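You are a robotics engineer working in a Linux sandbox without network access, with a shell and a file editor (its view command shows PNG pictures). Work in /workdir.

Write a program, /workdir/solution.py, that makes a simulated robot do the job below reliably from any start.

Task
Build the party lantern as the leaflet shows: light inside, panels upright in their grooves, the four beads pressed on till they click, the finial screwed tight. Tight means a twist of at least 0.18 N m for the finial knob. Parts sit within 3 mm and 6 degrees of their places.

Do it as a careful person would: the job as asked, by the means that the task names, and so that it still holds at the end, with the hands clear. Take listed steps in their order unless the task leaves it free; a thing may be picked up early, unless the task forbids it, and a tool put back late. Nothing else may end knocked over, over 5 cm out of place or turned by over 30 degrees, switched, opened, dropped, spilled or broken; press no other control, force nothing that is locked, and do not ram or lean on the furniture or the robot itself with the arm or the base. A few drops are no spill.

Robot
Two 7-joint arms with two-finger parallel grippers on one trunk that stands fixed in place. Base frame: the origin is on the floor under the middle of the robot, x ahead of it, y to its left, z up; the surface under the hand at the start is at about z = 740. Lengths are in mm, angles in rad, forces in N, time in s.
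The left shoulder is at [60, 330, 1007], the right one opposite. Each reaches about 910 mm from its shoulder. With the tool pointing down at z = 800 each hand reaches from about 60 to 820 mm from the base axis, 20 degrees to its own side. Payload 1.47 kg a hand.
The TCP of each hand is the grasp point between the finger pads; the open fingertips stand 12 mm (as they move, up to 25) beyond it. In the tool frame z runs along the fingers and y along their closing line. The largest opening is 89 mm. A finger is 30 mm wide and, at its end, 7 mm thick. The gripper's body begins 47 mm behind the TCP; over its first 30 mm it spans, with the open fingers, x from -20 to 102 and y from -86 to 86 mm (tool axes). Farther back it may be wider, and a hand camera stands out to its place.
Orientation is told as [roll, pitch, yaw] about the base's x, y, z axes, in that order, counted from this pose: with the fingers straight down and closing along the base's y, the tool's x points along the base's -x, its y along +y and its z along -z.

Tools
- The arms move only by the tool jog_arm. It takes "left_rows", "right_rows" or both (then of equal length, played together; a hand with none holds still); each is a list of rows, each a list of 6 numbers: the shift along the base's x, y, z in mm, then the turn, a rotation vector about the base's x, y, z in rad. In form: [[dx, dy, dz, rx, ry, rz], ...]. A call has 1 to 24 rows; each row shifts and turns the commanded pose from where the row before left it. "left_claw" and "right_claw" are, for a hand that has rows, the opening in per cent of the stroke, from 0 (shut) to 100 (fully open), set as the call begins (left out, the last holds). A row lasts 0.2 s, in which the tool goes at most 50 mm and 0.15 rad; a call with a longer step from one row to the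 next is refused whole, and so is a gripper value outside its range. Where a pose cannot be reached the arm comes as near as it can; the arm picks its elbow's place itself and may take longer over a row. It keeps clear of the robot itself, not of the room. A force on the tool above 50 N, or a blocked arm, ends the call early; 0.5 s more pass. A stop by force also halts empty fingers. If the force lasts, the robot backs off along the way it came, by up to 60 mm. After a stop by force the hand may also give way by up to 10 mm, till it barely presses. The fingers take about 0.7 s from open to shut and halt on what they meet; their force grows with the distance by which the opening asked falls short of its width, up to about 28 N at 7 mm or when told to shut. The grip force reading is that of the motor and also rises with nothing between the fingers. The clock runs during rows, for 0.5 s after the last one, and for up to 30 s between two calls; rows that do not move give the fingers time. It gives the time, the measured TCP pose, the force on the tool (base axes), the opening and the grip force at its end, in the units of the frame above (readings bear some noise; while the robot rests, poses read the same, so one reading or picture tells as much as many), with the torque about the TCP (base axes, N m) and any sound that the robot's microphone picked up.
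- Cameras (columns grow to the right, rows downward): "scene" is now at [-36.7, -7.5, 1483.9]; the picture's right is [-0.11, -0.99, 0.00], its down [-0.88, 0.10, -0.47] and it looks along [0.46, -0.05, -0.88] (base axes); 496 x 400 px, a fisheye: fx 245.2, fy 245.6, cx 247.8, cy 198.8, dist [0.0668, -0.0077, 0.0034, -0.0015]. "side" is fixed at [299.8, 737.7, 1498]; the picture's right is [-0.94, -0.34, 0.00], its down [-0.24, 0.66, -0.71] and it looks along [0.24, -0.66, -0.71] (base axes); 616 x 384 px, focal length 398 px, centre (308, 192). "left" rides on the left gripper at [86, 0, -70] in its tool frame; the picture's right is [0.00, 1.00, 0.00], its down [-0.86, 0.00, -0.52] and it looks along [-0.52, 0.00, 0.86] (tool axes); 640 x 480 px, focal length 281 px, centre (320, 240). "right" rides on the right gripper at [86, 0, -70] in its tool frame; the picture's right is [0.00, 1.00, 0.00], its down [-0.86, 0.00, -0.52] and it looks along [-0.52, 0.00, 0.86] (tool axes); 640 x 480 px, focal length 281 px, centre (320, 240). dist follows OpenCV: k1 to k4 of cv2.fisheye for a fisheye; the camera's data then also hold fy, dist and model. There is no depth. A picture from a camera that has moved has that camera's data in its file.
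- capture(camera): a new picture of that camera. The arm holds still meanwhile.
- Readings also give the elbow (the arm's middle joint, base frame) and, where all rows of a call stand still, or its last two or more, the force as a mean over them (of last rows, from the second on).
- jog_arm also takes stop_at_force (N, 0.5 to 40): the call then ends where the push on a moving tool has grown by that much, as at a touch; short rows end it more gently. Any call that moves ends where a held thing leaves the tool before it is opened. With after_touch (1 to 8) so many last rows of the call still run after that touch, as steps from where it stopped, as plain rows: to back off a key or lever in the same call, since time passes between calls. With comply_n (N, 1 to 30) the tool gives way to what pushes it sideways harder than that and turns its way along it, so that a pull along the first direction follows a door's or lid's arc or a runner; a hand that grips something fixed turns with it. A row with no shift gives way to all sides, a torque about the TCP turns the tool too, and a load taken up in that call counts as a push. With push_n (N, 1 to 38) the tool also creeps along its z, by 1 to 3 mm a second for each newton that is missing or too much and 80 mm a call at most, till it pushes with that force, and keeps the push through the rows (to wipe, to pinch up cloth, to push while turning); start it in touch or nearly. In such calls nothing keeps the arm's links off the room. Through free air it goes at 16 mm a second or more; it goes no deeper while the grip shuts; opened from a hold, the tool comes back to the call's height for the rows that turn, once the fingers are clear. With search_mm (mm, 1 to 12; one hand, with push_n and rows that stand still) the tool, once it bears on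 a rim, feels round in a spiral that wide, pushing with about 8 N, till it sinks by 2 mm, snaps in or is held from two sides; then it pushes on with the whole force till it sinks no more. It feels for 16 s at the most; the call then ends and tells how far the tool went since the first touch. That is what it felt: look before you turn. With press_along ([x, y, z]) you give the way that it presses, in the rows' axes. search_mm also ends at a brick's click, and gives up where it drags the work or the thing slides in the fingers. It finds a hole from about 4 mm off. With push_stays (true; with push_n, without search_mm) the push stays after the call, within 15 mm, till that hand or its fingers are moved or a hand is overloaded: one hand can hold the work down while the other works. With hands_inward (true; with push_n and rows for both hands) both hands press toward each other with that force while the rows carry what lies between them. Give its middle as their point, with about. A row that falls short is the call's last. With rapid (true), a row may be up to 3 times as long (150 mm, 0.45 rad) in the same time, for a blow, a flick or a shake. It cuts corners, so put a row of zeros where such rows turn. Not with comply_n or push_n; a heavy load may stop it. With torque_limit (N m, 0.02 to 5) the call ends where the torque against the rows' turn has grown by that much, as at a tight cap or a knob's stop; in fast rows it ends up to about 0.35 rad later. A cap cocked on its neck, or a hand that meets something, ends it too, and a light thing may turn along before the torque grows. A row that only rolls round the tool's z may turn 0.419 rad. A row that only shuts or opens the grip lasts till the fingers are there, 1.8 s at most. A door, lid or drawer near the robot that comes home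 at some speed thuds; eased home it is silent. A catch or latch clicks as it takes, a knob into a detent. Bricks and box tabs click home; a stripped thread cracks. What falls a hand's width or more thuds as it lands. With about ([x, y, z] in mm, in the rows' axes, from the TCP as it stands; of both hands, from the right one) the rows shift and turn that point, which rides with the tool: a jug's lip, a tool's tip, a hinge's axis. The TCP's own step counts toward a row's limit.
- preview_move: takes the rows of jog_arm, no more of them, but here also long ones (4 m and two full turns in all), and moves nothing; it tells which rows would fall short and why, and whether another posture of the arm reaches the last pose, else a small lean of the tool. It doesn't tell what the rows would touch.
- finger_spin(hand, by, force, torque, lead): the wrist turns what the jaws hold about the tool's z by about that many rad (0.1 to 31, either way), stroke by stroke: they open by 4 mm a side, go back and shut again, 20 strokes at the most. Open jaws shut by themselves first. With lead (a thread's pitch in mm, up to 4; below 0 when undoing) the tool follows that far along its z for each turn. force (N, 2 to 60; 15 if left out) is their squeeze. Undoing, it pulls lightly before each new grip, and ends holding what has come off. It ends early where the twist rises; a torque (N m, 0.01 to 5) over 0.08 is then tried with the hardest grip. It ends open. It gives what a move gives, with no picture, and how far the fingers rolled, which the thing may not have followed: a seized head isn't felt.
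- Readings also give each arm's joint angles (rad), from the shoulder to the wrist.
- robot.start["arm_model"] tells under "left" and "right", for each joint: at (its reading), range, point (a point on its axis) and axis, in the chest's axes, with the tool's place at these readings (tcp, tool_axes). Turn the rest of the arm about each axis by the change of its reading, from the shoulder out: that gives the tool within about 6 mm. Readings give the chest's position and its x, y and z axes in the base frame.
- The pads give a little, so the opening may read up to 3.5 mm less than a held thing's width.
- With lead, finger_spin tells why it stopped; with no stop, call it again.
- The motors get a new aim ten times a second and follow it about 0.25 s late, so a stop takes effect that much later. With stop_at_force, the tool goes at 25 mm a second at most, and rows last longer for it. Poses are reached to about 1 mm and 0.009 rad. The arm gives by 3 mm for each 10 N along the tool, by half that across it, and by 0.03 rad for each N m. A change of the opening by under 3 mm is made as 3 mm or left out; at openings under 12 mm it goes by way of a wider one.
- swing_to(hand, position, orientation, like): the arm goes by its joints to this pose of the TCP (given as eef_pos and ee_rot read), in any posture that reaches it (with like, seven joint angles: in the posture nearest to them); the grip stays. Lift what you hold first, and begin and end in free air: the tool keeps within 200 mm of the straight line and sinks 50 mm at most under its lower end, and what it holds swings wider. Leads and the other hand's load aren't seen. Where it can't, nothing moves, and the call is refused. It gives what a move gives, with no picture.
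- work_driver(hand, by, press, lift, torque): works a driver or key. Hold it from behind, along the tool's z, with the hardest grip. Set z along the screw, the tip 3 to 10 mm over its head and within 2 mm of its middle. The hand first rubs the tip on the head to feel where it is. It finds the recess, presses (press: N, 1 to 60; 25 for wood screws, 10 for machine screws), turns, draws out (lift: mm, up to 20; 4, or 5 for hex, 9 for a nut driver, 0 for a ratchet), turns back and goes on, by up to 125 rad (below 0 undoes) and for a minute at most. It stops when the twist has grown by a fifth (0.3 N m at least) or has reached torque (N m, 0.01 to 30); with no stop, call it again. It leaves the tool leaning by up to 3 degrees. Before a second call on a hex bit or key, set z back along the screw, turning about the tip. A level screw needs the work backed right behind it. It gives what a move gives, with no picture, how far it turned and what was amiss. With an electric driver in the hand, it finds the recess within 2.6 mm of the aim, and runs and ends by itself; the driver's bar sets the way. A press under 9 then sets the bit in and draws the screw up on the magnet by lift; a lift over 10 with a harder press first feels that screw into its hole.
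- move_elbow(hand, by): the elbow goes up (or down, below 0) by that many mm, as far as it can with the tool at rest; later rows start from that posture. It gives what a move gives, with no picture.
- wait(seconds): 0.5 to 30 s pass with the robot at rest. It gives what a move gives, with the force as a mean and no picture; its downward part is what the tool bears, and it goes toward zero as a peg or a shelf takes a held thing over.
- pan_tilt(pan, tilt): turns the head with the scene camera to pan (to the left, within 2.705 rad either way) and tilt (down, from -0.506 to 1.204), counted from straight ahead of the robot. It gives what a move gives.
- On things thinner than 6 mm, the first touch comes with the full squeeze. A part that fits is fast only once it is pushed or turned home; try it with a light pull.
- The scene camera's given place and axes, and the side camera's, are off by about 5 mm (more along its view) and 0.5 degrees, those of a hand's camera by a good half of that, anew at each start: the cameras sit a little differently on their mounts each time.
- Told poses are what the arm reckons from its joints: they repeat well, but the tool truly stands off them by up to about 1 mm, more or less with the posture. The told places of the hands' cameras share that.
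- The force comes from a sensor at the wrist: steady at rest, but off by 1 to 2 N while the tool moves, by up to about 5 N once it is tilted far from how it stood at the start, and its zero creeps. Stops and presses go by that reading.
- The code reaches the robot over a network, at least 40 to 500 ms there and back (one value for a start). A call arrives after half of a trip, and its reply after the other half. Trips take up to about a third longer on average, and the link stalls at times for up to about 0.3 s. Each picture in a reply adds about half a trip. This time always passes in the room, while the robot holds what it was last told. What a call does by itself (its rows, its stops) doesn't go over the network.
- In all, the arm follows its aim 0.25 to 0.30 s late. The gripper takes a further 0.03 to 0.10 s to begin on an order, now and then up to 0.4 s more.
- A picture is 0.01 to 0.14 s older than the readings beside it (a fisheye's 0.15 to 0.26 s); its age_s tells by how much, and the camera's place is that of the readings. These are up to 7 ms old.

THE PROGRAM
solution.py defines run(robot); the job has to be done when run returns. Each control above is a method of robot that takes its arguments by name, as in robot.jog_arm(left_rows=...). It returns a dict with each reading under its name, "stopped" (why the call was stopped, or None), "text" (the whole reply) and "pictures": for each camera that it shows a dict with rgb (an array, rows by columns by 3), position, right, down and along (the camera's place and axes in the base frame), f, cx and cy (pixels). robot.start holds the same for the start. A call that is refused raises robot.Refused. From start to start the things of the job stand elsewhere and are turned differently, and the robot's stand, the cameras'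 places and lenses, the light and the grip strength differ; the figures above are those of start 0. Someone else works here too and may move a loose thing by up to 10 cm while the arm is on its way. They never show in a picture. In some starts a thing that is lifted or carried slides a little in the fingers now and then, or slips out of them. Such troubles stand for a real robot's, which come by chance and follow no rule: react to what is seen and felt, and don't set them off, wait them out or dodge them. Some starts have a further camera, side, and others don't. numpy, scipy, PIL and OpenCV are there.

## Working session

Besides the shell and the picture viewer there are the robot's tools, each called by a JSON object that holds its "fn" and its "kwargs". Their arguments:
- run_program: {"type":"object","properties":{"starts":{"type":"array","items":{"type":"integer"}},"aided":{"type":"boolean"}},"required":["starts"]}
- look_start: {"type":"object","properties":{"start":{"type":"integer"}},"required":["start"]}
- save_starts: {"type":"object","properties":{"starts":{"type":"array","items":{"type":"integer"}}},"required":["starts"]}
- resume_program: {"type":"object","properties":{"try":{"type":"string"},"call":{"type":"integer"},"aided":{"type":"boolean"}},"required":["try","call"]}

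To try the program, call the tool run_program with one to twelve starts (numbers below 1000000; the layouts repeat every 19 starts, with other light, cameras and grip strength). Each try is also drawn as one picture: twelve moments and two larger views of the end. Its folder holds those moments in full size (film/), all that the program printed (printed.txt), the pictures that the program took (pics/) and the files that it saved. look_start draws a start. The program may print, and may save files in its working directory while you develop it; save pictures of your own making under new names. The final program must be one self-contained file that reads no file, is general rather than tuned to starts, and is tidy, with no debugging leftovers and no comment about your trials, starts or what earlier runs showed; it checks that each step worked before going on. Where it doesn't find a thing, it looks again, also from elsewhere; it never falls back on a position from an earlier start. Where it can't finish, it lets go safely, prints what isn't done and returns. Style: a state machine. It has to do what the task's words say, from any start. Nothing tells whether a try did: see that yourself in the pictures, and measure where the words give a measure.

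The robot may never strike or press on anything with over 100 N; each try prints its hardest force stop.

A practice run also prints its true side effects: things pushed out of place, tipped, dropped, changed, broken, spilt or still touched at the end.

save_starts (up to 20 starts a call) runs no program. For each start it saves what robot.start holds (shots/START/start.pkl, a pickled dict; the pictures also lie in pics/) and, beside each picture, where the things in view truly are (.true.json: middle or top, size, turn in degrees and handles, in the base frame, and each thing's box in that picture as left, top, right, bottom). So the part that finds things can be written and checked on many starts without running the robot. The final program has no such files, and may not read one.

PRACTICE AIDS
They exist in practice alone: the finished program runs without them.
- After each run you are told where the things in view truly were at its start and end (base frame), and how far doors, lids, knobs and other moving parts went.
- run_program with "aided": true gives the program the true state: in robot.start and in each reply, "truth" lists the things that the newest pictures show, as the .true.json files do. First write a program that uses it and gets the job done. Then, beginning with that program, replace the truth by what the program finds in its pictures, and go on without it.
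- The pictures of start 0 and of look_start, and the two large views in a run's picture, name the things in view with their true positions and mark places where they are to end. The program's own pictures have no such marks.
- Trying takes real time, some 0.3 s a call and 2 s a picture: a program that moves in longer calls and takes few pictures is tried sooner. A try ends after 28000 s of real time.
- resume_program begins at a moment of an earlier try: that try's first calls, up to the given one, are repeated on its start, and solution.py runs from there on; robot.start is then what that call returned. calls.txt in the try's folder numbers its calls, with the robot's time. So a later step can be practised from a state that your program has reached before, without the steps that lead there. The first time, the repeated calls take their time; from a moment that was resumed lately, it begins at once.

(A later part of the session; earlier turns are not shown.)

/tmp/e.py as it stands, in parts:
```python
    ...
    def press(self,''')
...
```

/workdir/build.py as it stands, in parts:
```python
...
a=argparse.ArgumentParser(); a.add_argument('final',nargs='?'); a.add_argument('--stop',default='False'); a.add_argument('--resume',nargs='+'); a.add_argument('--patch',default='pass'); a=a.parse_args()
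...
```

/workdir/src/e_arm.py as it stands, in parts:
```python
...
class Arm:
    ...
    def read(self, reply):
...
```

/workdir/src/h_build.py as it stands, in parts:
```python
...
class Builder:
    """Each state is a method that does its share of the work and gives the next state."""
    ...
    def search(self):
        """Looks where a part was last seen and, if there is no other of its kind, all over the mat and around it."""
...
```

```bash
cd /workdir && python3 lg.py 014_start20 446 476 -g "candidate|inspected|track|found" -w 210; python3 lg.py 014_start20 0 30 -g "store|found small" -w 210;  python3 lg.py 014_start31 376 425 -g "==|TRUTH|candidate large|inspected|track|found|plan|held" -w 210
```

```text
# 014_start20
451  candidate small roof (458.6,-356.7,749.0 y0.0 t0.0) (458.9,-360.8,740.0 y-3.5 t0.0) 0.95 398 0.93
451  candidate small roof (450.6,-364.7,740.0 y82.5 t0.0) (459.0,-360.8,749.0 y86.5 t0.2) 0.90 398 0.93
451  candidate small roof (458.6,-360.7,740.0 y-3.8 t0.0) (459.0,-360.8,749.0 y-3.5 t0.2) 0.90 398 0.93
451  inspected small roof (458.9,-360.8,740.0 y-3.5 t0.0) 0.95 0.93 headroom -9.00
455  track small roof (455.4,-360.9,742.2 y-4.1 t0.0) 0.52 187 moved 3.51
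463  candidate small roof (459.4,-356.9,749.0 y0.0 t0.0) (458.8,-360.7,740.0 y-3.6 t0.0) 0.93 418 0.93
463  candidate small roof (451.4,-364.9,740.0 y82.5 t0.0) (458.9,-360.7,749.0 y86.4 t0.3) 0.86 418 0.93
463  candidate small roof (455.4,-360.9,740.0 y-4.1 t0.0) (458.9,-360.7,749.0 y-3.6 t0.3) 0.86 418 0.93
463  inspected small roof (458.8,-360.7,740.0 y-3.6 t0.0) 0.93 0.93 headroom -9.00
467  track small roof (459.0,-357.4,741.6 y-4.1 t0.0) 0.33 192 moved 3.31
469  candidate small roof (458.8,-356.7,749.0 y0.0 t0.0) (458.5,-360.3,740.0 y-3.6 t0.0) 0.93 203 0.87
469  candidate small roof (458.8,-368.7,740.0 y45.0 t0.0) (460.4,-365.9,740.0 y47.4 t0.0) 0.15 180 0.47
469  candidate small roof (446.8,-360.7,740.0 y7.5 t0.0) (458.5,-360.3,740.0 y-3.6 t0.0) 0.92 203 0.87
469  candidate small roof (470.8,-360.7,740.0 y75.0 t0.0) (475.2,-357.9,749.0 y86.6 t0.0) 0.38 194 0.39
469  candidate small roof (446.8,-348.7,749.0 y45.0 t0.0) (447.4,-351.8,749.0 y43.8 t0.0) 0.08 183 0.49
469  found small roof (458.5,-360.3,740.0 y-3.6 t0.0) 0.93
473  candidate small roof (458.5,-360.3,740.0 y0.0 t0.0) (458.7,-360.8,749.0 y-3.6 t0.3) 0.86 418 0.93
473  candidate small roof (446.5,-360.3,749.0 y75.0 t0.0) (447.9,-360.1,749.0 y86.4 t0.0) 0.38 407 0.38
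473  candidate small roof (458.5,-360.3,740.0 y-3.6 t0.0) (458.7,-360.8,749.0 y-3.6 t0.3) 0.86 418 0.93
473  inspected small roof (458.7,-360.8,749.0 y-3.6 t0.3) 0.86 0.93 headroom -0.29
# 014_start20
24  store (301.5,169.1,748.6 y1.7 t0.4) 0.57 (361.7,170.2,748.3 y2.2 t0.3) 0.44 (302.5,184.2,748.2 y-3.3 t0.1) 0.29
24  found small roof (458.6,-360.7,740.0 y-3.8 t0.0) 0.80
# 014_start31
378  track large roof (423.2,-157.8,748.9 y0.2 t0.0) 0.83 241 moved 0.35
382  TRUTH large roof [424.0, -156.0, 872.0] y-90.0 t0.0
382  held (-0.2,0.5,83.8 y-0.1 t0.4) 0.83 0.69 231
382 == carry call 382 clock 652 real 3263 cpu 86 large roof 3 tries 2
383 383 L[94.0 288.1 111.5 0 -0 0.237]x13 -> t654.8 [448.2 -83.0 1012.6] [-0.011 0.002 -3.1] F[0.5 -0.2 0] T[0.03 0.06 0] o0.0 STOP stopped in row 7 (left hand): the held thing left the tool; the comman TEXT heard:
383  TROUBLE the left arm was stopped: stopped in row 7 (left hand): the held thing left the tool; the commanded pose is now the measured one
383 == recover call 383 clock 655 real 3275 cpu 86 large roof 3 tries 3
385 == choose call 385 clock 658 real 3283 cpu 86 large roof 3 tries 3
385 == search call 385 clock 658 real 3283 cpu 86 large roof 3 tries 3
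387  TRUTH large roof [430.0, -132.0, 804.0] y-89.0 t0.0
387  candidate large roof (431.7,-132.1,749.0 y0.0 t0.0) (429.0,-133.6,749.0 y1.2 t0.0) 0.89 260 0.76
387  candidate large roof (447.7,-128.1,749.0 y75.0 t0.0) (436.9,-129.2,749.0 y81.9 t0.0) 0.18 266 0.69
387  candidate large roof (439.7,-148.1,749.0 y37.5 t0.0) (435.4,-145.9,749.0 y29.7 t0.0) 0.14 285 0.40
387  candidate large roof (415.7,-140.1,749.0 y7.5 t0.0) (418.4,-133.7,749.0 y1.1 t0.0) 0.44 254 0.43
387  candidate large roof (415.7,-156.1,749.0 y52.5 t0.0) (413.5,-159.0,749.0 y53.2 t0.0) 0.14 223 0.34
387  found large roof (429.0,-133.6,749.0 y1.2 t0.0) 0.89
387 == choose call 387 clock 660 real 3288 cpu 87 large roof 3 tries 3
389  plan large roof left 1.11 lean 0.00 0.00 (429.0,-133.6,832.2 y-178.8 t0.0) (517.3,130.0,958.1 y-166.2 t0.1) ok
389 == approach call 389 clock 660 real 3291 cpu 87 large roof 3 tries 3
391  track large roof (429.0,-133.4,748.7 y1.2 t0.0) 0.88 279 moved 0.16
391 == grasp call 391 clock 663 real 3295 cpu 87 large roof 3 tries 4
394  track large roof (429.3,-133.5,748.7 y1.2 t0.0) 0.83 242 moved 0.36
398  TRUTH large roof [430.0, -132.0, 874.0] y-89.0 t0.0
398  held (0.7,0.0,84.8 y0.1 t0.0) 0.83 0.70 241
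398 == carry call 398 clock 672 real 3338 cpu 87 large roof 3 tries 4
400 == line_up call 400 clock 676 real 3355 cpu 87 large roof 3 tries 4
401  TRUTH large roof [517.0, 131.0, 968.0] y-76.0 t0.0
401  held (1.0,0.0,84.9 y0.2 t0.0) 0.84 0.65 243
401 == seat call 401 clock 676 real 3357 cpu 87 large roof 3 tries 4
402 == release call 402 clock 680 real 3377 cpu 87 large roof 3 tries 4
404 == check call 404 clock 683 real 3396 cpu 87 large roof 3 tries 4
405  TRUTH large roof [518.0, 131.0, 930.0] y-76.0 t0.0
405 == choose call 405 clock 683 real 3398 cpu 87 small roof 2 tries 0
405 == inspect call 405 clock 683 real 3398 cpu 87 small roof 2 tries 0
411  inspected small roof (589.5,-292.8,746.6 y17.0 t8.4) 0.91 0.92 headroom -0.66
411 == choose call 411 clock 697 real 3434 cpu 88 small roof 2 tries 0
413  plan small roof right 1.99 lean 10.00 0.00 (588.6,-295.5,785.7 y106.7 t3.1) (518.8,126.6,990.4 y-76.1 t10.0) ok
413 == approach call 413 clock 697 real 3437 cpu 88 small roof 2 tries 0
415  track small roof (589.6,-293.0,746.8 y17.1 t8.4) 0.96 186 moved 0.21
415 == grasp call 415 clock 703 real 3451 cpu 88 small roof 2 tries 1
418  track small roof (589.6,-292.7,746.8 y17.0 t8.4) 0.92 175 moved 0.37
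422  TRUTH small roof [590.0, -293.0, 806.0] y17.0 t8.0
422  held (-4.1,-0.1,39.0 y-0.1 t10.0) 0.90 0.86 173
422 == carry call 422 clock 711 real 3491 cpu 88 small roof 2 tries 1
425 == line_up call 425 clock 721 real 3534 cpu 88 small roof 2 tries 1
```

```bash
cd /workdir && for d in runs/0*; do [ -f $d/log.txt ] && awk -v d=$d '/^== /{st=$0} /left the tool/ && /^[0-9]/ {print d, st; print "    ", substr($0,1,170)} /has left the fingers/ {print d, st, "HAS LEFT"}' $d/log.txt; done; echo; python3 lg.py '014_start*' -g "slid" -w 120
```

```text
runs/011_start10 == carry call 229 clock 495 real 3232 cpu 62 panel 10 tries 1
     230 jog_arm left_rows=[12.5 -186.4 119.7 0 0 -2.5]x24 -> t499.9 [572.4 205.3 1014.9] [-0.007 -0.01 -2.7] F[-0.3 -0.5 -0.2] T[0.08 -0.04 0.02] o0.0 j7 0.28 STOP stopped in
runs/011_start11 == grasp call 62 clock 136 real 502 cpu 25 post 16 tries 1
     68 jog_arm left_rows=[0 0 23.8 0 -0 -0]x1 -> t144.3 [539.2 152.7 903.1] [0.002 0.002 -3.0] F[-0.1 0.1 0] T[-0.02 0.01 -0.01] o0.0 j7 0.21 STOP stopped in row 1 (left hand
runs/011_start13 == carry call 265 clock 524 real 3405 cpu 68 top frame 8 tries 1
     266 jog_arm right_rows=[-94.5 246.5 110.0 -0 0.001 1.3]x16 -> t525.8 [640.5 -169.8 949.1] [-0.005 -0.001 1.6] F[-0.3 0.4 0] T[-0.04 -0.05 0.02] o0.0 j7 1.46 STOP stopped 
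runs/011_start13 == grasp call 274 clock 534 real 3444 cpu 69 top frame 8 tries 3
     279 jog_arm right_rows=[0 0 28.0 0 0 0]x2 stop_at_force=20 -> t541.8 [640.6 -172.7 802.5] [0 -0.002 1.6] F[-0.1 0.2 0] T[-0.04 -0.02 0.01] o0.0 j7 1.39 STOP stopped in ro
runs/011_start16 == grasp call 231 clock 385 real 1881 cpu 51 top frame 8 tries 2
     237 jog_arm right_rows=[0 0 17.0 0 -0 0]x1 -> t393.2 [676.1 -75.6 820.5] [0 0 1.5] F[0.2 0.2 0.2] T[-0.03 0.02 0.02] o0.0 j7 1.81 STOP stopped in row 1 (right hand): the 
runs/011_start8 == grasp call 412 clock 758 real 3989 cpu 83 small roof 2 tries 1
     417 jog_arm right_rows=[0 0 28.0 0 0 0]x2 stop_at_force=20 -> t766.5 [622.8 -334.6 807.5] [0.009 -0.007 -2.7] F[0.8 -0.4 -0.5] T[0.06 0.13 0] o0.0 j7 -0.60 STOP stopped i
runs/014_start28 == grasp call 416 clock 755 real 4197 cpu 92 small roof 2 tries 1
     421 jog_arm right_rows=[0 0 28.0 0 0 0]x2 stop_at_force=20 -> t761.4 [597.2 -337.5 815.7] [-0.002 -0.001 -1.7] F[0.1 0.3 -0.3] T[-0.05 0.01 0] o0.0 j7 -0.04,0.42,0.03,1.9
runs/014_start30 == carry call 307 clock 545 real 2502 cpu 85 bead 5 tries 1
     309 jog_arm right_rows=[8.4 -9.0 0 0.418 -0.169 -0.259]x5 -> t552.4 [318.7 28.1 834.0] [-0.005 1.1 3.1] F[-1.6 0.5 -0.2] T[-0.03 -0.11 -0.06] o0.0 j7 2.76,1.07,-1.36,2.62
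runs/014_start31 == carry call 382 clock 652 real 3263 cpu 86 large roof 3 tries 2
     383 jog_arm left_rows=[94.0 288.1 111.5 0 -0 0.237]x13 -> t654.8 [448.2 -83.0 1012.6] [-0.011 0.002 -3.1] F[0.5 -0.2 0] T[0.03 0.06 0] o0.0 j7 0.34,0.37,0.60,1.50,-0.22,1
runs/014_start32 == carry call 267 clock 489 real 2183 cpu 67 bead 6 tries 1
     268 jog_arm left_rows=[106.2 -126.6 134.0 0 -0 -0.065]x10 -> t492.4 [466.5 83.4 955.8] [-0.009 -0.012 -3.0] F[-0.5 0 -0.2] T[-0.02 -0.06 -0.02] o0.0 j7 0.55,0.04,0.00,2.0

# 014_start19
158  slid (0.3,0.0,91.8 y0.0 t0.1) 0.82 0.75 208
204  slid (-0.3,-0.1,91.2 y0.1 t0.1) 0.76 0.78 208
# 014_start20
# 014_start21
82  slid (0.3,0.0,106.3 y0.0 t0.4) 0.94 0.93 163
163  slid (-0.7,-0.1,92.1 y0.1 t0.0) 0.69 0.74 230
209  slid (-0.4,-0.1,92.2 y0.0 t0.1) 0.85 0.77 208
# 014_start22
107  slid (-0.2,0.0,107.4 y0.0 t0.1) 0.95 0.94 161
209  slid (0.0,-0.3,92.4 y-0.0 t0.4) 0.71 0.58 241
# 014_start23
340  slid (1.2,0.0,24.7 y-0.0 t0.0) 0.62 0.60 36
# 014_start25
# 014_start28
139  slid (0.1,-0.9,97.1 y0.0 t0.5) 0.79 0.62 173
160  slid (1.4,0.1,89.3 y-0.0 t0.4) 0.65 0.74 217
219  slid (1.9,-0.2,88.8 y0.2 t0.6) 0.54 0.64 237
467  slid (-16.2,-0.1,21.1 y-0.1 t90.0) 0.79 0.82 73
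# 014_start29
153  slid (-35.4,-0.9,92.5 y-0.0 t20.0) 0.89 0.68 130
# 014_start30
87  slid (-1.8,-0.6,123.5 y-0.1 t1.3) 0.88 0.84 167
229  slid (0.1,53.4,32.0 y-0.1 t0.9) 0.86 0.73 261
# 014_start31
192  slid (-1.0,0.1,114.4 y0.3 t0.1) 0.75 0.66 176
216  slid (-0.1,0.0,97.7 y0.1 t0.2) 0.85 0.69 192
# 014_start32
202  slid (-0.8,-0.2,92.8 y-0.0 t0.2) 0.79 0.68 233
205  slid (-1.0,-0.0,95.5 y-0.1 t0.1) 0.85 0.58 203
# 014_start34
150  slid (32.8,0.0,89.5 y0.2 t20.1) 0.92 0.56 243
175  slid (-0.8,0.0,98.9 y-0.1 t0.2) 0.84 0.67 194
223  slid (-14.7,-0.0,99.2 y0.0 t8.7) 0.79 0.75 151
```

```bash
cd /workdir && cat src/z_dev.py build.py; cat src/b_shape.py | head -140
```

```text
# ---- development only
import pickle as _pk, time as _tm, io as _io, os as _os, base64 as _b64, traceback as _tb
_LOG = open('log.txt', 'w', buffering=1)
_KINDS = {k.name: k for k in (BASE, LIGHT, POST, PANEL, FRAME, BEAD, LARGE_ROOF, SMALL_ROOF, FINIAL, STORE, LEAFLET)}
_SHAPES = {'s:' + n: k.shape for n, k in _KINDS.items()}
_SHAPES.update({'h:' + k.name: s for k, s in HOLDERS.items()})
def _fmt(a):
    if isinstance(a, np.ndarray) and a.shape == (4, 4):
        ax = a[:3, :3] @ DOWN if a[2, 2] < -0.3 else a[:3, :3]
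        return '(%.1f,%.1f,%.1f y%.1f t%.1f)' % (*a[:3, 3], math.degrees(yaw_of(ax)), math.degrees(tilt_of(ax)))
    if isinstance(a, np.ndarray): return '[' + ' '.join('%.3g' % v if abs(v) < 1 else '%.1f' % v for v in a.round(3)) + ']'
    if isinstance(a, (float, np.floating)): return '%.2f' % a
    return str(a)
def note(*a): print('    ', *map(_fmt, a), file=_LOG)
class _P(_pk.Pickler):
    def persistent_id(s, o):
        if isinstance(o, Kind): return 'k:' + o.name
        if isinstance(o, _Robot): return 'robot'
        if isinstance(o, Shape):
            for n, x in _SHAPES.items():
                if x is o: return n
            return 'lantern'
        if isinstance(o, Picture): return 'none'
        if isinstance(o, type) and globals().get(o.__name__) is o and o is not Counter: return 'c:' + o.__name__
class _U(_pk.Unpickler):
    def persistent_load(s, i): return globals()[i[2:]] if i[:2] == 'c:' else _KINDS[i[2:]] if i[:2] == 'k:' else s.robot if i == 'robot' else _SHAPES.get(i)
_STATES = {}
def mark(b):
    r = b.robot
    print('==', b.state, 'call', r.n, 'clock %.0f' % r.clock, 'real %.0f' % (_tm.time() - r.t0), 'cpu %.0f' % _tm.process_time(), b.todo[0].kind.name if b.todo else '', len(b.todo), 'tries', b.tries, file=_LOG)
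    f = _io.BytesIO(); _P(f).dump(b); _STATES[(r.n, b.state)] = f.getvalue(); _pk.dump(_STATES, open('states.pkl', 'wb'))
    if STOP(b): raise SystemExit
class _Robot:
    def __init__(s, r, n=0): s.r, s.start, s.Refused, s.n, s.clock, s.t0, s.keys, s.seen = r, r.start, r.Refused, n, 0, _tm.time(), set(r.start), {}
    def __getattr__(s, name):
        def call(**k):
            s.n += 1
            args = {a: (_fmt(np.sum(v, 0)) + 'x%d' % len(v) if a.endswith('rows') else _fmt(v)) for a, v in k.items()}
            line = '%d %s %s' % (s.n, name, ' '.join('%s=%s' % kv for kv in args.items()))
            try: r = getattr(s.r, name)(**k)
            except Exception as e:
                print(line, 'REFUSED', e, file=_LOG); raise
            h = 'left' if 'left_rows' in k or k.get('hand') == 'left' else 'right'
            if name == 'preview_move': line += ' -> ' + r['text'][:300].replace('\n', ' ')
            elif h + '_eef_pos' in r:
                s.clock = r['clock']
                line += ' -> t%.1f %s %s F%s T%s o%.1f j7 %s' % (s.clock, _fmt(np.array(r[h + '_eef_pos'])), _fmt(np.array(r[h + '_ee_rot'])), _fmt(np.array(r[h + '_wrist_force'])), _fmt(np.array(r[h + '_ft_torque'])), r[h + '_opening'], ','.join('%.2f' % v for v in r[h + '_joint angles']))
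                if r.get('stopped'): line += ' STOP ' + r['stopped'][:70]
                extra = [l for l in r['text'].split('\n') if l.strip() and not l.startswith(('clock', 'left_', 'right_', 'chest', 'head pan', 'stopped'))]
                if extra: line += ' TEXT ' + ' / '.join(extra)[:500]
                new = {a: r[a] for a in r if a not in s.keys and a not in ('stopped', 'truth', 'text', 'pictures')}
                if new: line += ' KEYS ' + str(new)[:300]
            print(line, file=_LOG)
            if name == 'capture' and r.get('truth'):
                T = r['truth']; T = T.get('things', T) if isinstance(T, dict) else T
                rows = ['%s %s y%.1f t%.1f' % (t['name'], t.get('centre'), t.get('yaw', 0), t.get('tilt', 0)) for t in T]
                fresh = [x for x in rows if x not in s.seen]; s.seen.update(dict.fromkeys(rows))
                if fresh: print('     TRUTH', ' | '.join(fresh), file=_LOG)
            return r
        return call
def run(robot):
    if RESUME:
        n, data = RESUME
        r = _Robot(robot, n); u = _U(_io.BytesIO(_b64.b64decode(data))); u.robot = r; b = u.load()
        built, b.scene.built, b.scene.lantern = b.scene.built, [], BASE.shape
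        for st in built: b.scene.add_to_lantern(st)
        PATCH(b)
    else: b = Builder(_Robot(robot))
    try: b.run()
    except SystemExit: print('stopped for development')
    except Exception:
        _tb.print_exc(file=_LOG); print(_tb.format_exc()[-700:])
"""build.py [final] [--stop EXPR] [--resume RUN CALL [STATE]] [--patch CODE]"""
import glob,sys,argparse,pickle,base64
a=argparse.ArgumentParser(); a.add_argument('final',nargs='?'); a.add_argument('--stop',default='False'); a.add_argument('--resume',nargs='+'); a.add_argument('--patch',default='pass'); a=a.parse_args()
s=''.join(open(f).read() for f in sorted(glob.glob('/workdir/src/[a-y]_*.py')))
if a.final: s=''.join(l for l in s.splitlines(True) if not l.rstrip().endswith('#dev'))
else:
    s+=open('/workdir/src/z_dev.py').read()+f'def STOP(b): return {a.stop}\ndef PATCH(b):\n    {a.patch}\n'
    if a.resume:
        S=pickle.load(open(f'/workdir/runs/{a.resume[0]}/states.pkl','rb')); k=[k for k in S if k[0]==int(a.resume[1]) and (len(a.resume)<3 or k[1]==a.resume[2])][0]; print(k)
        s+=f'RESUME=({k[0]},{base64.b64encode(S[k])!r})\n'
    else: s+='RESUME=None\n'
compile(s,'solution.py','exec'); open('/workdir/solution.py','w').write(s); print(len(s.splitlines()),'lines')


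# ------------------------------------------------------------------ shapes

TONES = ("red", "green", "gold", "brown", "white", "paper", "dark", "gleam")
CORNERS = ((1, 1), (-1, 1), (-1, -1), (1, -1))


def box(x, y, z):
    return [(i, j, k) for i in x for j in y for k in z]


def square(half, z, centre=(0, 0)):
    return [(centre[0] + i * half, centre[1] + j * half, z) for i, j in CORNERS]


def circle(radius, z, centre=(0, 0), sides=24):
    return [(centre[0] + radius * math.cos(a), centre[1] + radius * math.sin(a), z)
            for a in np.arange(sides) * FULL / sides]


def turned(profile, centre=(0, 0), sides=24):
    return [point for radius, z in profile for point in circle(radius, z, centre, sides)]


def spaced(a, b, spacing):
    count = max(1, round(np.linalg.norm(b - a) / spacing))
    return a + (np.arange(count)[:, None] + 0.5) / count * (b - a)


class Shape:
    """Convex solids, and sample points on those of their edges that a picture can show."""

    def __init__(self, spacing=2.0):
        self.spacing = spacing
        self.hulls, self.planes, self.tones = [], [], []
        self.edges = np.zeros((0, 14))      # point, tangent, two face normals, tone, is a rim
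        self.wire = np.zeros((0, 3))        # points on all edges, for clearances

    def edge(self, a, b, first, second, tone, rim, keep):
        rest = np.r_[unit(b - a), first, second, TONES.index(tone), rim]
        rows = [np.r_[point, rest] for point in spaced(a, b, self.spacing) if keep(point)]
        self.edges = np.vstack([self.edges, *rows])

    def solid(self, points, tone, keep=lambda point: True):
        """Adds the convex hull of the points; keep(point) tells which of its edges show."""
        hull = ConvexHull(np.asarray(points, float))
        self.hulls.append(hull.points[hull.vertices])
        self.planes.append(np.unique(hull.equations.round(5), axis=0))
        self.tones.append(tone)
        wire = [self.wire, self.hulls[-1]]
        for face, others in enumerate(hull.neighbors):
            for corner, other in enumerate(others):
                first, second = hull.equations[face, :3], hull.equations[other, :3]
                if other > face and first @ second < 0.99999:
                    a, b = hull.points[np.delete(hull.simplices[face], corner)]
                    wire.append(spaced(a, b, 2 * self.spacing))
                    if keep:
                        self.edge(a, b, first, second, tone, False, keep)
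        self.wire = np.vstack(wire)
        return self

    def rim(self, loop, face, tone, keep=lambda point: True):
        """Adds the rim of a face: anticlockwise about its normal for a hole, else clockwise."""
        loop = np.asarray(loop, float)
        for a, b in zip(loop, np.roll(loop, -1, axis=0)):
            self.edge(a, b, face, unit(np.cross(face, b - a)), tone, True, keep)
        return self

    def add(self, other, at):
        axes = at[:3, :3]
        self.hulls += [apply(at, hull) for hull in other.hulls]
        for planes in other.planes:
            normals = planes[:, :3] @ axes.T
            self.planes.append(np.c_[normals, planes[:, 3] - normals @ at[:3, 3]])
        self.tones += other.tones
        vectors = (other.edges[:, 3:12].reshape(-1, 3) @ axes.T).reshape(-1, 9)
        self.edges = np.vstack([self.edges, np.c_[apply(at, other.edges[:, :3]), vectors, other.edges[:, 12:]]])
        self.wire = np.vstack([self.wire, apply(at, other.wire)])
        return self

    def finish(self):
        corners = np.vstack(self.hulls)
        self.corners = corners[ConvexHull(corners).vertices]
        self.low, self.high = corners.min(0), corners.max(0)
        self.middle = (self.low + self.high) / 2
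        self.balls = [(h.mean(0), np.linalg.norm(h - h.mean(0), axis=1).max()) for h in self.hulls]
        self.wire = self.wire[np.unique(np.round(self.wire / 2), axis=0, return_index=True)[1]]
        return self

    def hides(self, eye, points):
        """Which of the points lie behind this shape as seen from the eye (own frame)."""
        hidden = np.zeros(len(points), bool)
        rays = points - eye
        squares = (rays * rays).sum(1)
        for planes, (centre, radius) in zip(self.planes, self.balls):
            along = np.clip(rays @ (centre - eye) / squares, 0, 1)
            near = np.linalg.norm(eye + along[:, None] * rays - centre, axis=1) < radius
            near = np.flatnonzero(near & ~hidden)
            if len(near):
                rate = rays[near] @ planes[:, :3].T
                rate[np.abs(rate) < 1e-9] = 1e-9
                hit = -(planes[:, :3] @ eye + planes[:, 3]) / rate
                enter = np.where(rate < 0, hit, 0).max(1)
                leave = np.where(rate > 0, hit, 1).min(1)
                hidden[near] = enter < leave
        return hidden

    def distance(self, points, limit):
        """How near the points (own frame) come at the least, up to limit; below 0 inside."""
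        points = points[((points > self.low - limit) & (points < self.high + limit)).all(1)]
        if not len(points):
            return limit
        return min(limit, min((points @ p[:, :3].T + p[:, 3]).max(1).min() for p in self.planes))


def joined(bodies):
    """One shape made of (shape, pose) pairs."""
    whole = Shape()
    for shape, at in bodies:
        whole.add(shape, at)
    return whole.finish()


def clearance(shape, at, other, there, limit):
    """The room between two shapes, up to limit."""
    to_other = inverse(there) @ at
    corners = apply(to_other, shape.corners)
    if (corners.min(0) > other.high + limit).any() or (corners.max(0) < other.low - limit).any():
        return limit
    return min(other.distance(apply(to_other, shape.wire), limit),
               shape.distance(apply(inverse(to_other), other.wire), limit))
```

```bash
cd /workdir && python3 lg.py 011_start10 222 236 -w 200 | cut -c1-200; python3 lg.py 011_start11 62 72 -w 200 | cut -c1-200; python3 lg.py 014_start30 82 88 -w 200 | cut -c1-200;  python3 lg.py 014_start31 186 194 -w 200 | cut -c1-200
```

```text
# 011_start10
 track panel (566.2,286.7,749.0 y90.4 t0.0) 0.79 205 moved 1.76
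== grasp call 222 clock 487 real 3190 cpu 61 panel 10 tries 1
223 L[-1.4 1.0 -10.0 -0 -0 -0.001]x1 -> t488.0 [565.9 287.1 885.2] [-0.007 -0.007 -1.6] F[-0.3 -0.7 -0.1] T[0.11 -0.05 0.03] o18.2
224 L[0 0 -43.8 0 0 0]x4 saf=6 -> t490.8 [565.7 286.8 841.0] [-0.007 -0.007 -1.6] F[-0.7 -0.4 -0.2] T[0.07 -0.1 0.02] o18.2
 track panel (566.1,286.7,748.8 y90.2 t0.1) 0.59 274 moved 0.10
226 L[0 0 0 0 0 0]x1 c0.00 -> t492.6 [568.0 286.5 842.2] [0.005 -0.007 -1.6] F[3.1 -0.5 0] T[0.07 -0.43 -0.16] o3.6
227 L[0 0 28.0 0 0 0]x2 saf=20 -> t494.4 [565.7 286.3 869.0] [-0.007 -0.007 -1.6] F[-0.2 -0.5 -0.7] T[0.09 -0.02 0.02] o3.6
228 L[0.477 0 25.8 -0 0 -0]x1 -> t495.4 [566.6 286.2 895.6] [-0.007 -0.007 -1.6] F[-0.3 -0.4 -0.5] T[0.06 -0.05 0.01] o3.6
 TRUTH battery light [636.0, 24.0, 792.0] y-38.0 t0.0 | lantern post [680.0, -40.0, 816.0] y-11.0 t0.0 | lantern post [593.0, 89.0, 816.0] y172.0 t0.0 | lantern post [701.0, 67.0, 816.0] y166.0 t0.0 |
 held (-1.2,0.1,92.4 y-0.3 t0.1) 0.69 0.47 182
== carry call 229 clock 495 real 3232 cpu 62 panel 10 tries 1
230 L[12.5 -186.4 119.7 0 0 -2.5]x24 -> t499.9 [572.4 205.3 1014.9] [-0.007 -0.01 -2.7] F[-0.3 -0.5 -0.2] T[0.08 -0.04 0.02] o0.0 STOP stopped in row 13 (left hand): the held thing left the tool; the 
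 TROUBLE the left arm was stopped: stopped in row 13 (left hand): the held thing left the tool; the commanded pose is now the measured one
== recover call 230 clock 500 real 3255 cpu 62 panel 10 tries 2
231 L[0 0 0 0 0 0]x1 c20.22 -> t501.0 [572.4 205.2 1014.9] [-0.005 -0.012 -2.7] F[-0.4 -0.3 -0.2] T[0.05 -0.05 0.03] o18.2
232 L[0 0 55.0 0 0 0]x2 -> t502.2 [572.0 205.1 1069.9] [-0.005 -0.01 -2.7] F[-0.4 -0.6 -0.4] T[0.08 -0.05 0.02] o18.2
== choose call 232 clock 502 real 3265 cpu 62 panel 10 tries 2
 plan panel left 0.33 lean 0.00 0.00 (507.6,285.2,841.5 y-89.5 t0.0) (583.1,36.2,861.2 y-100.9 t0.2) ok
== approach call 234 clock 502 real 3267 cpu 62 panel 10 tries 2
235 L[-64.8 79.9 -174.5 0.005 -0.013 1.1]x14 c20.22 -> t506.4 [506.6 285.6 895.4] [0.002 -0.005 -1.6] F[-0.3 -0.6 -0.1] T[0.09 -0.04 0.02] o18.2
 TRUTH blossom panel [583.0, 151.0, 773.0] y-175.0 t92.0
 track panel (505.1,286.6,749.0 y90.3 t0.0) 0.73 203 moved 2.89
== grasp call 236 clock 506 real 3280 cpu 62 panel 10 tries 3
# 011_start11
 track post (539.2,153.9,749.2 y7.2 t0.0) 0.70 209 moved 1.17
== grasp call 62 clock 136 real 502 cpu 25 post 16 tries 1
63 L[0.95 0.712 -10.0 -0 -0 0.137]x1 -> t136.9 [539.9 153.4 893.9] [0 0.005 -3.0] F[0.1 0 0.3] T[0.01 0.02 -0.02] o34.0
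64 L[0 0 -41.8 0 0 0]x4 saf=6 -> t139.7 [540.0 153.1 851.4] [0 0.005 -3.0] F[-0.1 0.1 0.3] T[0 0 -0.01] o34.0
 track post (540.2,152.8,748.9 y14.8 t0.0) 0.70 237 moved 1.46
66 L[0 0 0 0 0 0]x1 c0.00 -> t141.3 [540.0 153.6 851.7] [-0.003 0.005 -3.0] F[-0.5 1.5 0.8] T[0.12 0.04 -0.01] o20.0
67 L[0 0 28.0 0 0 0]x2 saf=20 -> t143.2 [540.0 152.7 879.9] [0.002 0.002 -3.0] F[-0.1 0.1 0.6] T[-0.04 0.01 -0.02] o19.6
68 L[0 0 23.8 0 -0 -0]x1 -> t144.3 [539.2 152.7 903.1] [0.002 0.002 -3.0] F[-0.1 0.1 0] T[-0.02 0.01 -0.01] o0.0 STOP stopped in row 1 (left hand): the held thing left the tool; the comman
 TROUBLE the left arm was stopped: stopped in row 1 (left hand): the held thing left the tool; the commanded pose is now the measured one
== recover call 68 clock 144 real 550 cpu 25 post 16 tries 2
69 L[0 0 0 0 0 0]x1 c38.20 -> t145.7 [539.3 152.9 903.0] [0 0.002 -3.0] F[0.1 0.2 0.1] T[-0.03 0.02 -0.02] o34.0
70 L[0 0 55.0 0 0 0]x2 -> t146.8 [539.2 152.8 958.1] [0.002 0.003 -3.0] F[-0.3 -0.5 0] T[0.07 -0.03 -0.02] o34.0
== choose call 70 clock 147 real 564 cpu 25 post 16 tries 2
 plan post left 0.93 lean 0.00 0.00 (478.3,153.9,852.0 y-90.7 t0.0) (566.5,47.9,862.4 y157.4 t0.3) ok
== approach call 72 clock 147 real 566 cpu 25 post 16 tries 2
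# 014_start30
82 L[0 0 -51.8 0 0 0]x5 saf=6 -> t184.7 [480.1 156.7 852.5] [0.003 -0.003 -1.6] F[0 0.1 -0.4] T[-0.02 0 0] o34.0
 track post (480.7,154.8,748.4 y0.1 t0.0) 0.92 186 moved 0.63
84 L[0 0 0 0 0 0]x1 c0.00 -> t186.1 [480.0 156.8 852.5] [0.002 -0.003 -1.6] F[-0.3 0.2 0] T[-0.02 -0.02 0] o20.0
85 L[0 0 28.0 0 0 0]x2 saf=20 -> t187.8 [479.8 156.3 880.5] [0.003 -0.003 -1.6] F[0.1 0.3 -0.6] T[-0.05 0.02 -0.01] o20.0
86 L[0 0 23.8 -0 0 -0]x1 -> t188.6 [479.7 156.4 905.2] [0.003 -0.003 -1.6] F[-0.2 -0.1 -0.4] T[0.01 -0.03 -0.02] o20.0
 TRUTH lantern post [480.0, 155.0, 839.0] y-89.0 t1.0
 held (-2.3,-0.5,104.7 y0.0 t0.2) 0.56 0.17 156
 slid (-1.8,-0.6,123.5 y-0.1 t1.3) 0.88 0.84 167
== carry call 87 clock 189 real 888 cpu 58 post 15 tries 1
88 L[-16.1 -61.7 137.7 -0.023 0 -0.415]x9 -> t191.9 [464.1 94.0 1041.8] [0.007 -0.025 -2.0] F[0 0.2 -0.7] T[-0.03 0 0] o20.0
# 014_start31
186 L[-1.6 -0.311 -0 -0 -0 -0.009]x1 -> t347.5 [466.5 384.6 895.8] [0 0.002 -1.6] F[0.4 -0.7 -0.1] T[0.11 0.05 0] o17.9
187 L[0 0 -53.8 0 0 0]x5 saf=6 -> t350.7 [467.1 384.5 841.8] [-0.003 0.002 -1.6] F[0.5 -0.5 0.1] T[0.07 0.07 0] o17.9
 track panel (466.7,384.2,749.0 y89.9 t0.1) 0.70 258 moved 0.04
189 L[0 0 0 0 0 0]x1 c0.00 -> t352.3 [468.4 384.6 842.4] [0.005 0.002 -1.6] F[3.0 -0.5 0] T[0.08 -0.16 0.06] o3.7
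190 L[0 0 28.0 0 0 0]x2 saf=20 -> t354.3 [467.5 384.9 869.5] [0 0.002 -1.6] F[1.0 -0.4 -0.1] T[0.06 0.03 0.02] o3.7
191 L[0 0 25.8 -0 -0 -0]x1 -> t355.1 [467.2 384.9 895.4] [-0.004 0.002 -1.6] F[0.5 -0.4 0.1] T[0.06 0.08 0.01] o3.7
 TRUTH blossom panel [467.0, 384.0, 832.0] y-90.0 t1.0 | blossom panel [504.0, 186.0, 819.0] y14.0 t0.0
 held (-1.5,0.4,94.6 y0.1 t0.5) 0.50 0.13 229
 slid (-1.0,0.1,114.4 y0.3 t0.1) 0.75 0.66 176
== carry call 192 clock 355 real 1633 cpu 67 panel 10 tries 1
193 L[-1.8 -231.8 137.5 0 0 -2.5]x24 -> t361.5 [464.8 152.6 1033.2] [-0.001 -0.002 2.2] F[0.4 -0.5 -0.2] T[0.07 0.06 0.01] o3.7
194 L[-0.27 -34.8 0 0 0 -0.368]x4 -> t363.0 [464.7 117.5 1033.1] [-0.002 -0.004 1.8] F[0.7 -0.4 -0.1] T[0.05 0.09 0] o3.7
```

```bash
cd /workdir && python3 - <<'EOF'
s=open('build.py').read()
s=s.replace("a=a.parse_args()","a.add_argument('--extra'); a=a.parse_args()")
s=s.replace("    else: s+='RESUME=None\\n'\n","    else: s+='RESUME=None\\n'\n    if a.extra: s+=open(a.extra).read()\n")
open('build.py','w').write(s)
EOF
cat > x_press.py <<'EOF'
def say(arm,*a): print(*a,'z %.2f'%arm.tool[2,3],np.round(arm.force,1),np.round(arm.torque,2),'clicked',arm.clicked)
def click(self):
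    arm=self.arm
    say(arm,'start')
    for f in (13,17,21,25,29,33):
        arm.press(f,1.6,comply_n=2); say(arm,'in hand',f)
        if arm.clicked: break
    raise SystemExit
Builder.click=click
EOF
python3 build.py --resume 014_start20 245 click --extra x_press.py; sed -n 240,250p runs/014_start20/calls.txt | cut -c1-150
python3 - <<'EOF'
import re,glob
for d in sorted(glob.glob('/workdir/runs/014_*')):
    out=[]; lean=None
    for l in open(d+'/log.txt'):
        m=re.search(r'plan bead (\w+) \S+ lean (\S+)',l)
        if m: lean=m[1][0]+m[2][:-3]
        m=re.search(r'error \[(.*)\]',l)
        m=re.search(r'pressed (.*) True',l)
        if m: out.append(lean+':'+(m[1].split()[-1][:-1] if len(m[1].split())>4 else 'hand'))
    print(d[-7:],out)
EOF
```

```text
(245, 'click')
2112 lines
240 464.2 s jog_arm
241 466.5 s jog_arm
242 468.0 s jog_arm
243 468.1 s capture
244 469.4 s jog_arm
245 472.7 s jog_arm
246 475.1 s jog_arm
247 476.6 s jog_arm
248 477.8 s jog_arm
249 478.8 s jog_arm
250 479.0 s capture
start19 ['l0:hand', 'l10:24.1', 'l0:hand', 'l0:hand']
start20 ['l0:23.1', 'l10:30.2', 'l30:28.6']
start21 ['r0:23.7', 'l0:23.9', 'r0:24.1', 'l10:37.0']
start22 ['l0:22.2', 'l20:hand', 'l10:37.3', 'l0:hand']
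start23 ['l0:hand', 'l0:hand', 'l0:30.3', 'l0:30.7']
start25 ['l0:23.6', 'l10:31.2', 'l0:hand', 'r0:22.6']
start28 ['l0:22.3', 'r0:23.4', 'l0:22.5', 'l0:30.7']
start29 ['l10:hand', 'l0:22.1', 'l0:22.7', 'r10:23.4']
start30 ['l0:hand', 'l0:22.7', 'l0:22.8']
start31 ['l0:22.9', 'l0:23.1', 'l0:22.2', 'l0:23.9']
start32 ['l0:hand', 'l0:23.9', 'l0:hand']
start34 ['r10:hand', 'l0:hand', 'r0:23.6', 'l20:22.7']
```

```bash
cd /workdir; ls; wc -l src/*; cat x_press.py; cat build.py
```

```text
build.py
cal1.py
cal2.py
cal3.py
cal9.pkl
colstat.py
dims.py
ed.py
ex1.py
ex2.py
ex3.py
ex4.py
ex5.py
explore_base.py
fit1.py
fit2.py
lg.py
lib.py
mk_ex.py
mont.py
mounts.pkl
ortho.py
parts_fit.py
pics
runs
shots
show.py
solution.py
src
src_old
src_v2
start0
t1.py
t10.py
t11.py
t12.py
t13.py
t14.py
t15.py
t2.py
t3.py
t4.py
t5.py
t6.py
t7.py
t8.py
t9.py
t_cal.py
t_plan.py
t_run.py
tt.py
v
x_press.py
z.py
zz.py
   110 src/a_head.py
   132 src/b_shape.py
   277 src/c_parts.py
   334 src/d_picture.py
   213 src/e_arm.py
   236 src/f_scene.py
   218 src/g_plan.py
   505 src/h_build.py
    74 src/z_dev.py
  2099 total
def say(arm,*a): print(*a,'z %.2f'%arm.tool[2,3],np.round(arm.force,1),np.round(arm.torque,2),'clicked',arm.clicked)
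def click(self):
    arm=self.arm
    say(arm,'start')
    for f in (13,17,21,25,29,33):
        arm.press(f,1.6,comply_n=2); say(arm,'in hand',f)
        if arm.clicked: break
    raise SystemExit
Builder.click=click
"""build.py [final] [--stop EXPR] [--resume RUN CALL [STATE]] [--patch CODE]"""
import glob,sys,argparse,pickle,base64
a=argparse.ArgumentParser(); a.add_argument('final',nargs='?'); a.add_argument('--stop',default='False'); a.add_argument('--resume',nargs='+'); a.add_argument('--patch',default='pass'); a.add_argument('--extra'); a=a.parse_args()
s=''.join(open(f).read() for f in sorted(glob.glob('/workdir/src/[a-y]_*.py')))
if a.final: s=''.join(l for l in s.splitlines(True) if not l.rstrip().endswith('#dev'))
else:
    s+=open('/workdir/src/z_dev.py').read()+f'def STOP(b): return {a.stop}\ndef PATCH(b):\n    {a.patch}\n'
    if a.resume:
        S=pickle.load(open(f'/workdir/runs/{a.resume[0]}/states.pkl','rb')); k=[k for k in S if k[0]==int(a.resume[1]) and (len(a.resume)<3 or k[1]==a.resume[2])][0]; print(k)
        s+=f'RESUME=({k[0]},{base64.b64encode(S[k])!r})\n'
    else: s+='RESUME=None\n'
    if a.extra: s+=open(a.extra).read()
compile(s,'solution.py','exec'); open('/workdir/solution.py','w').write(s); print(len(s.splitlines()),'lines')
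```

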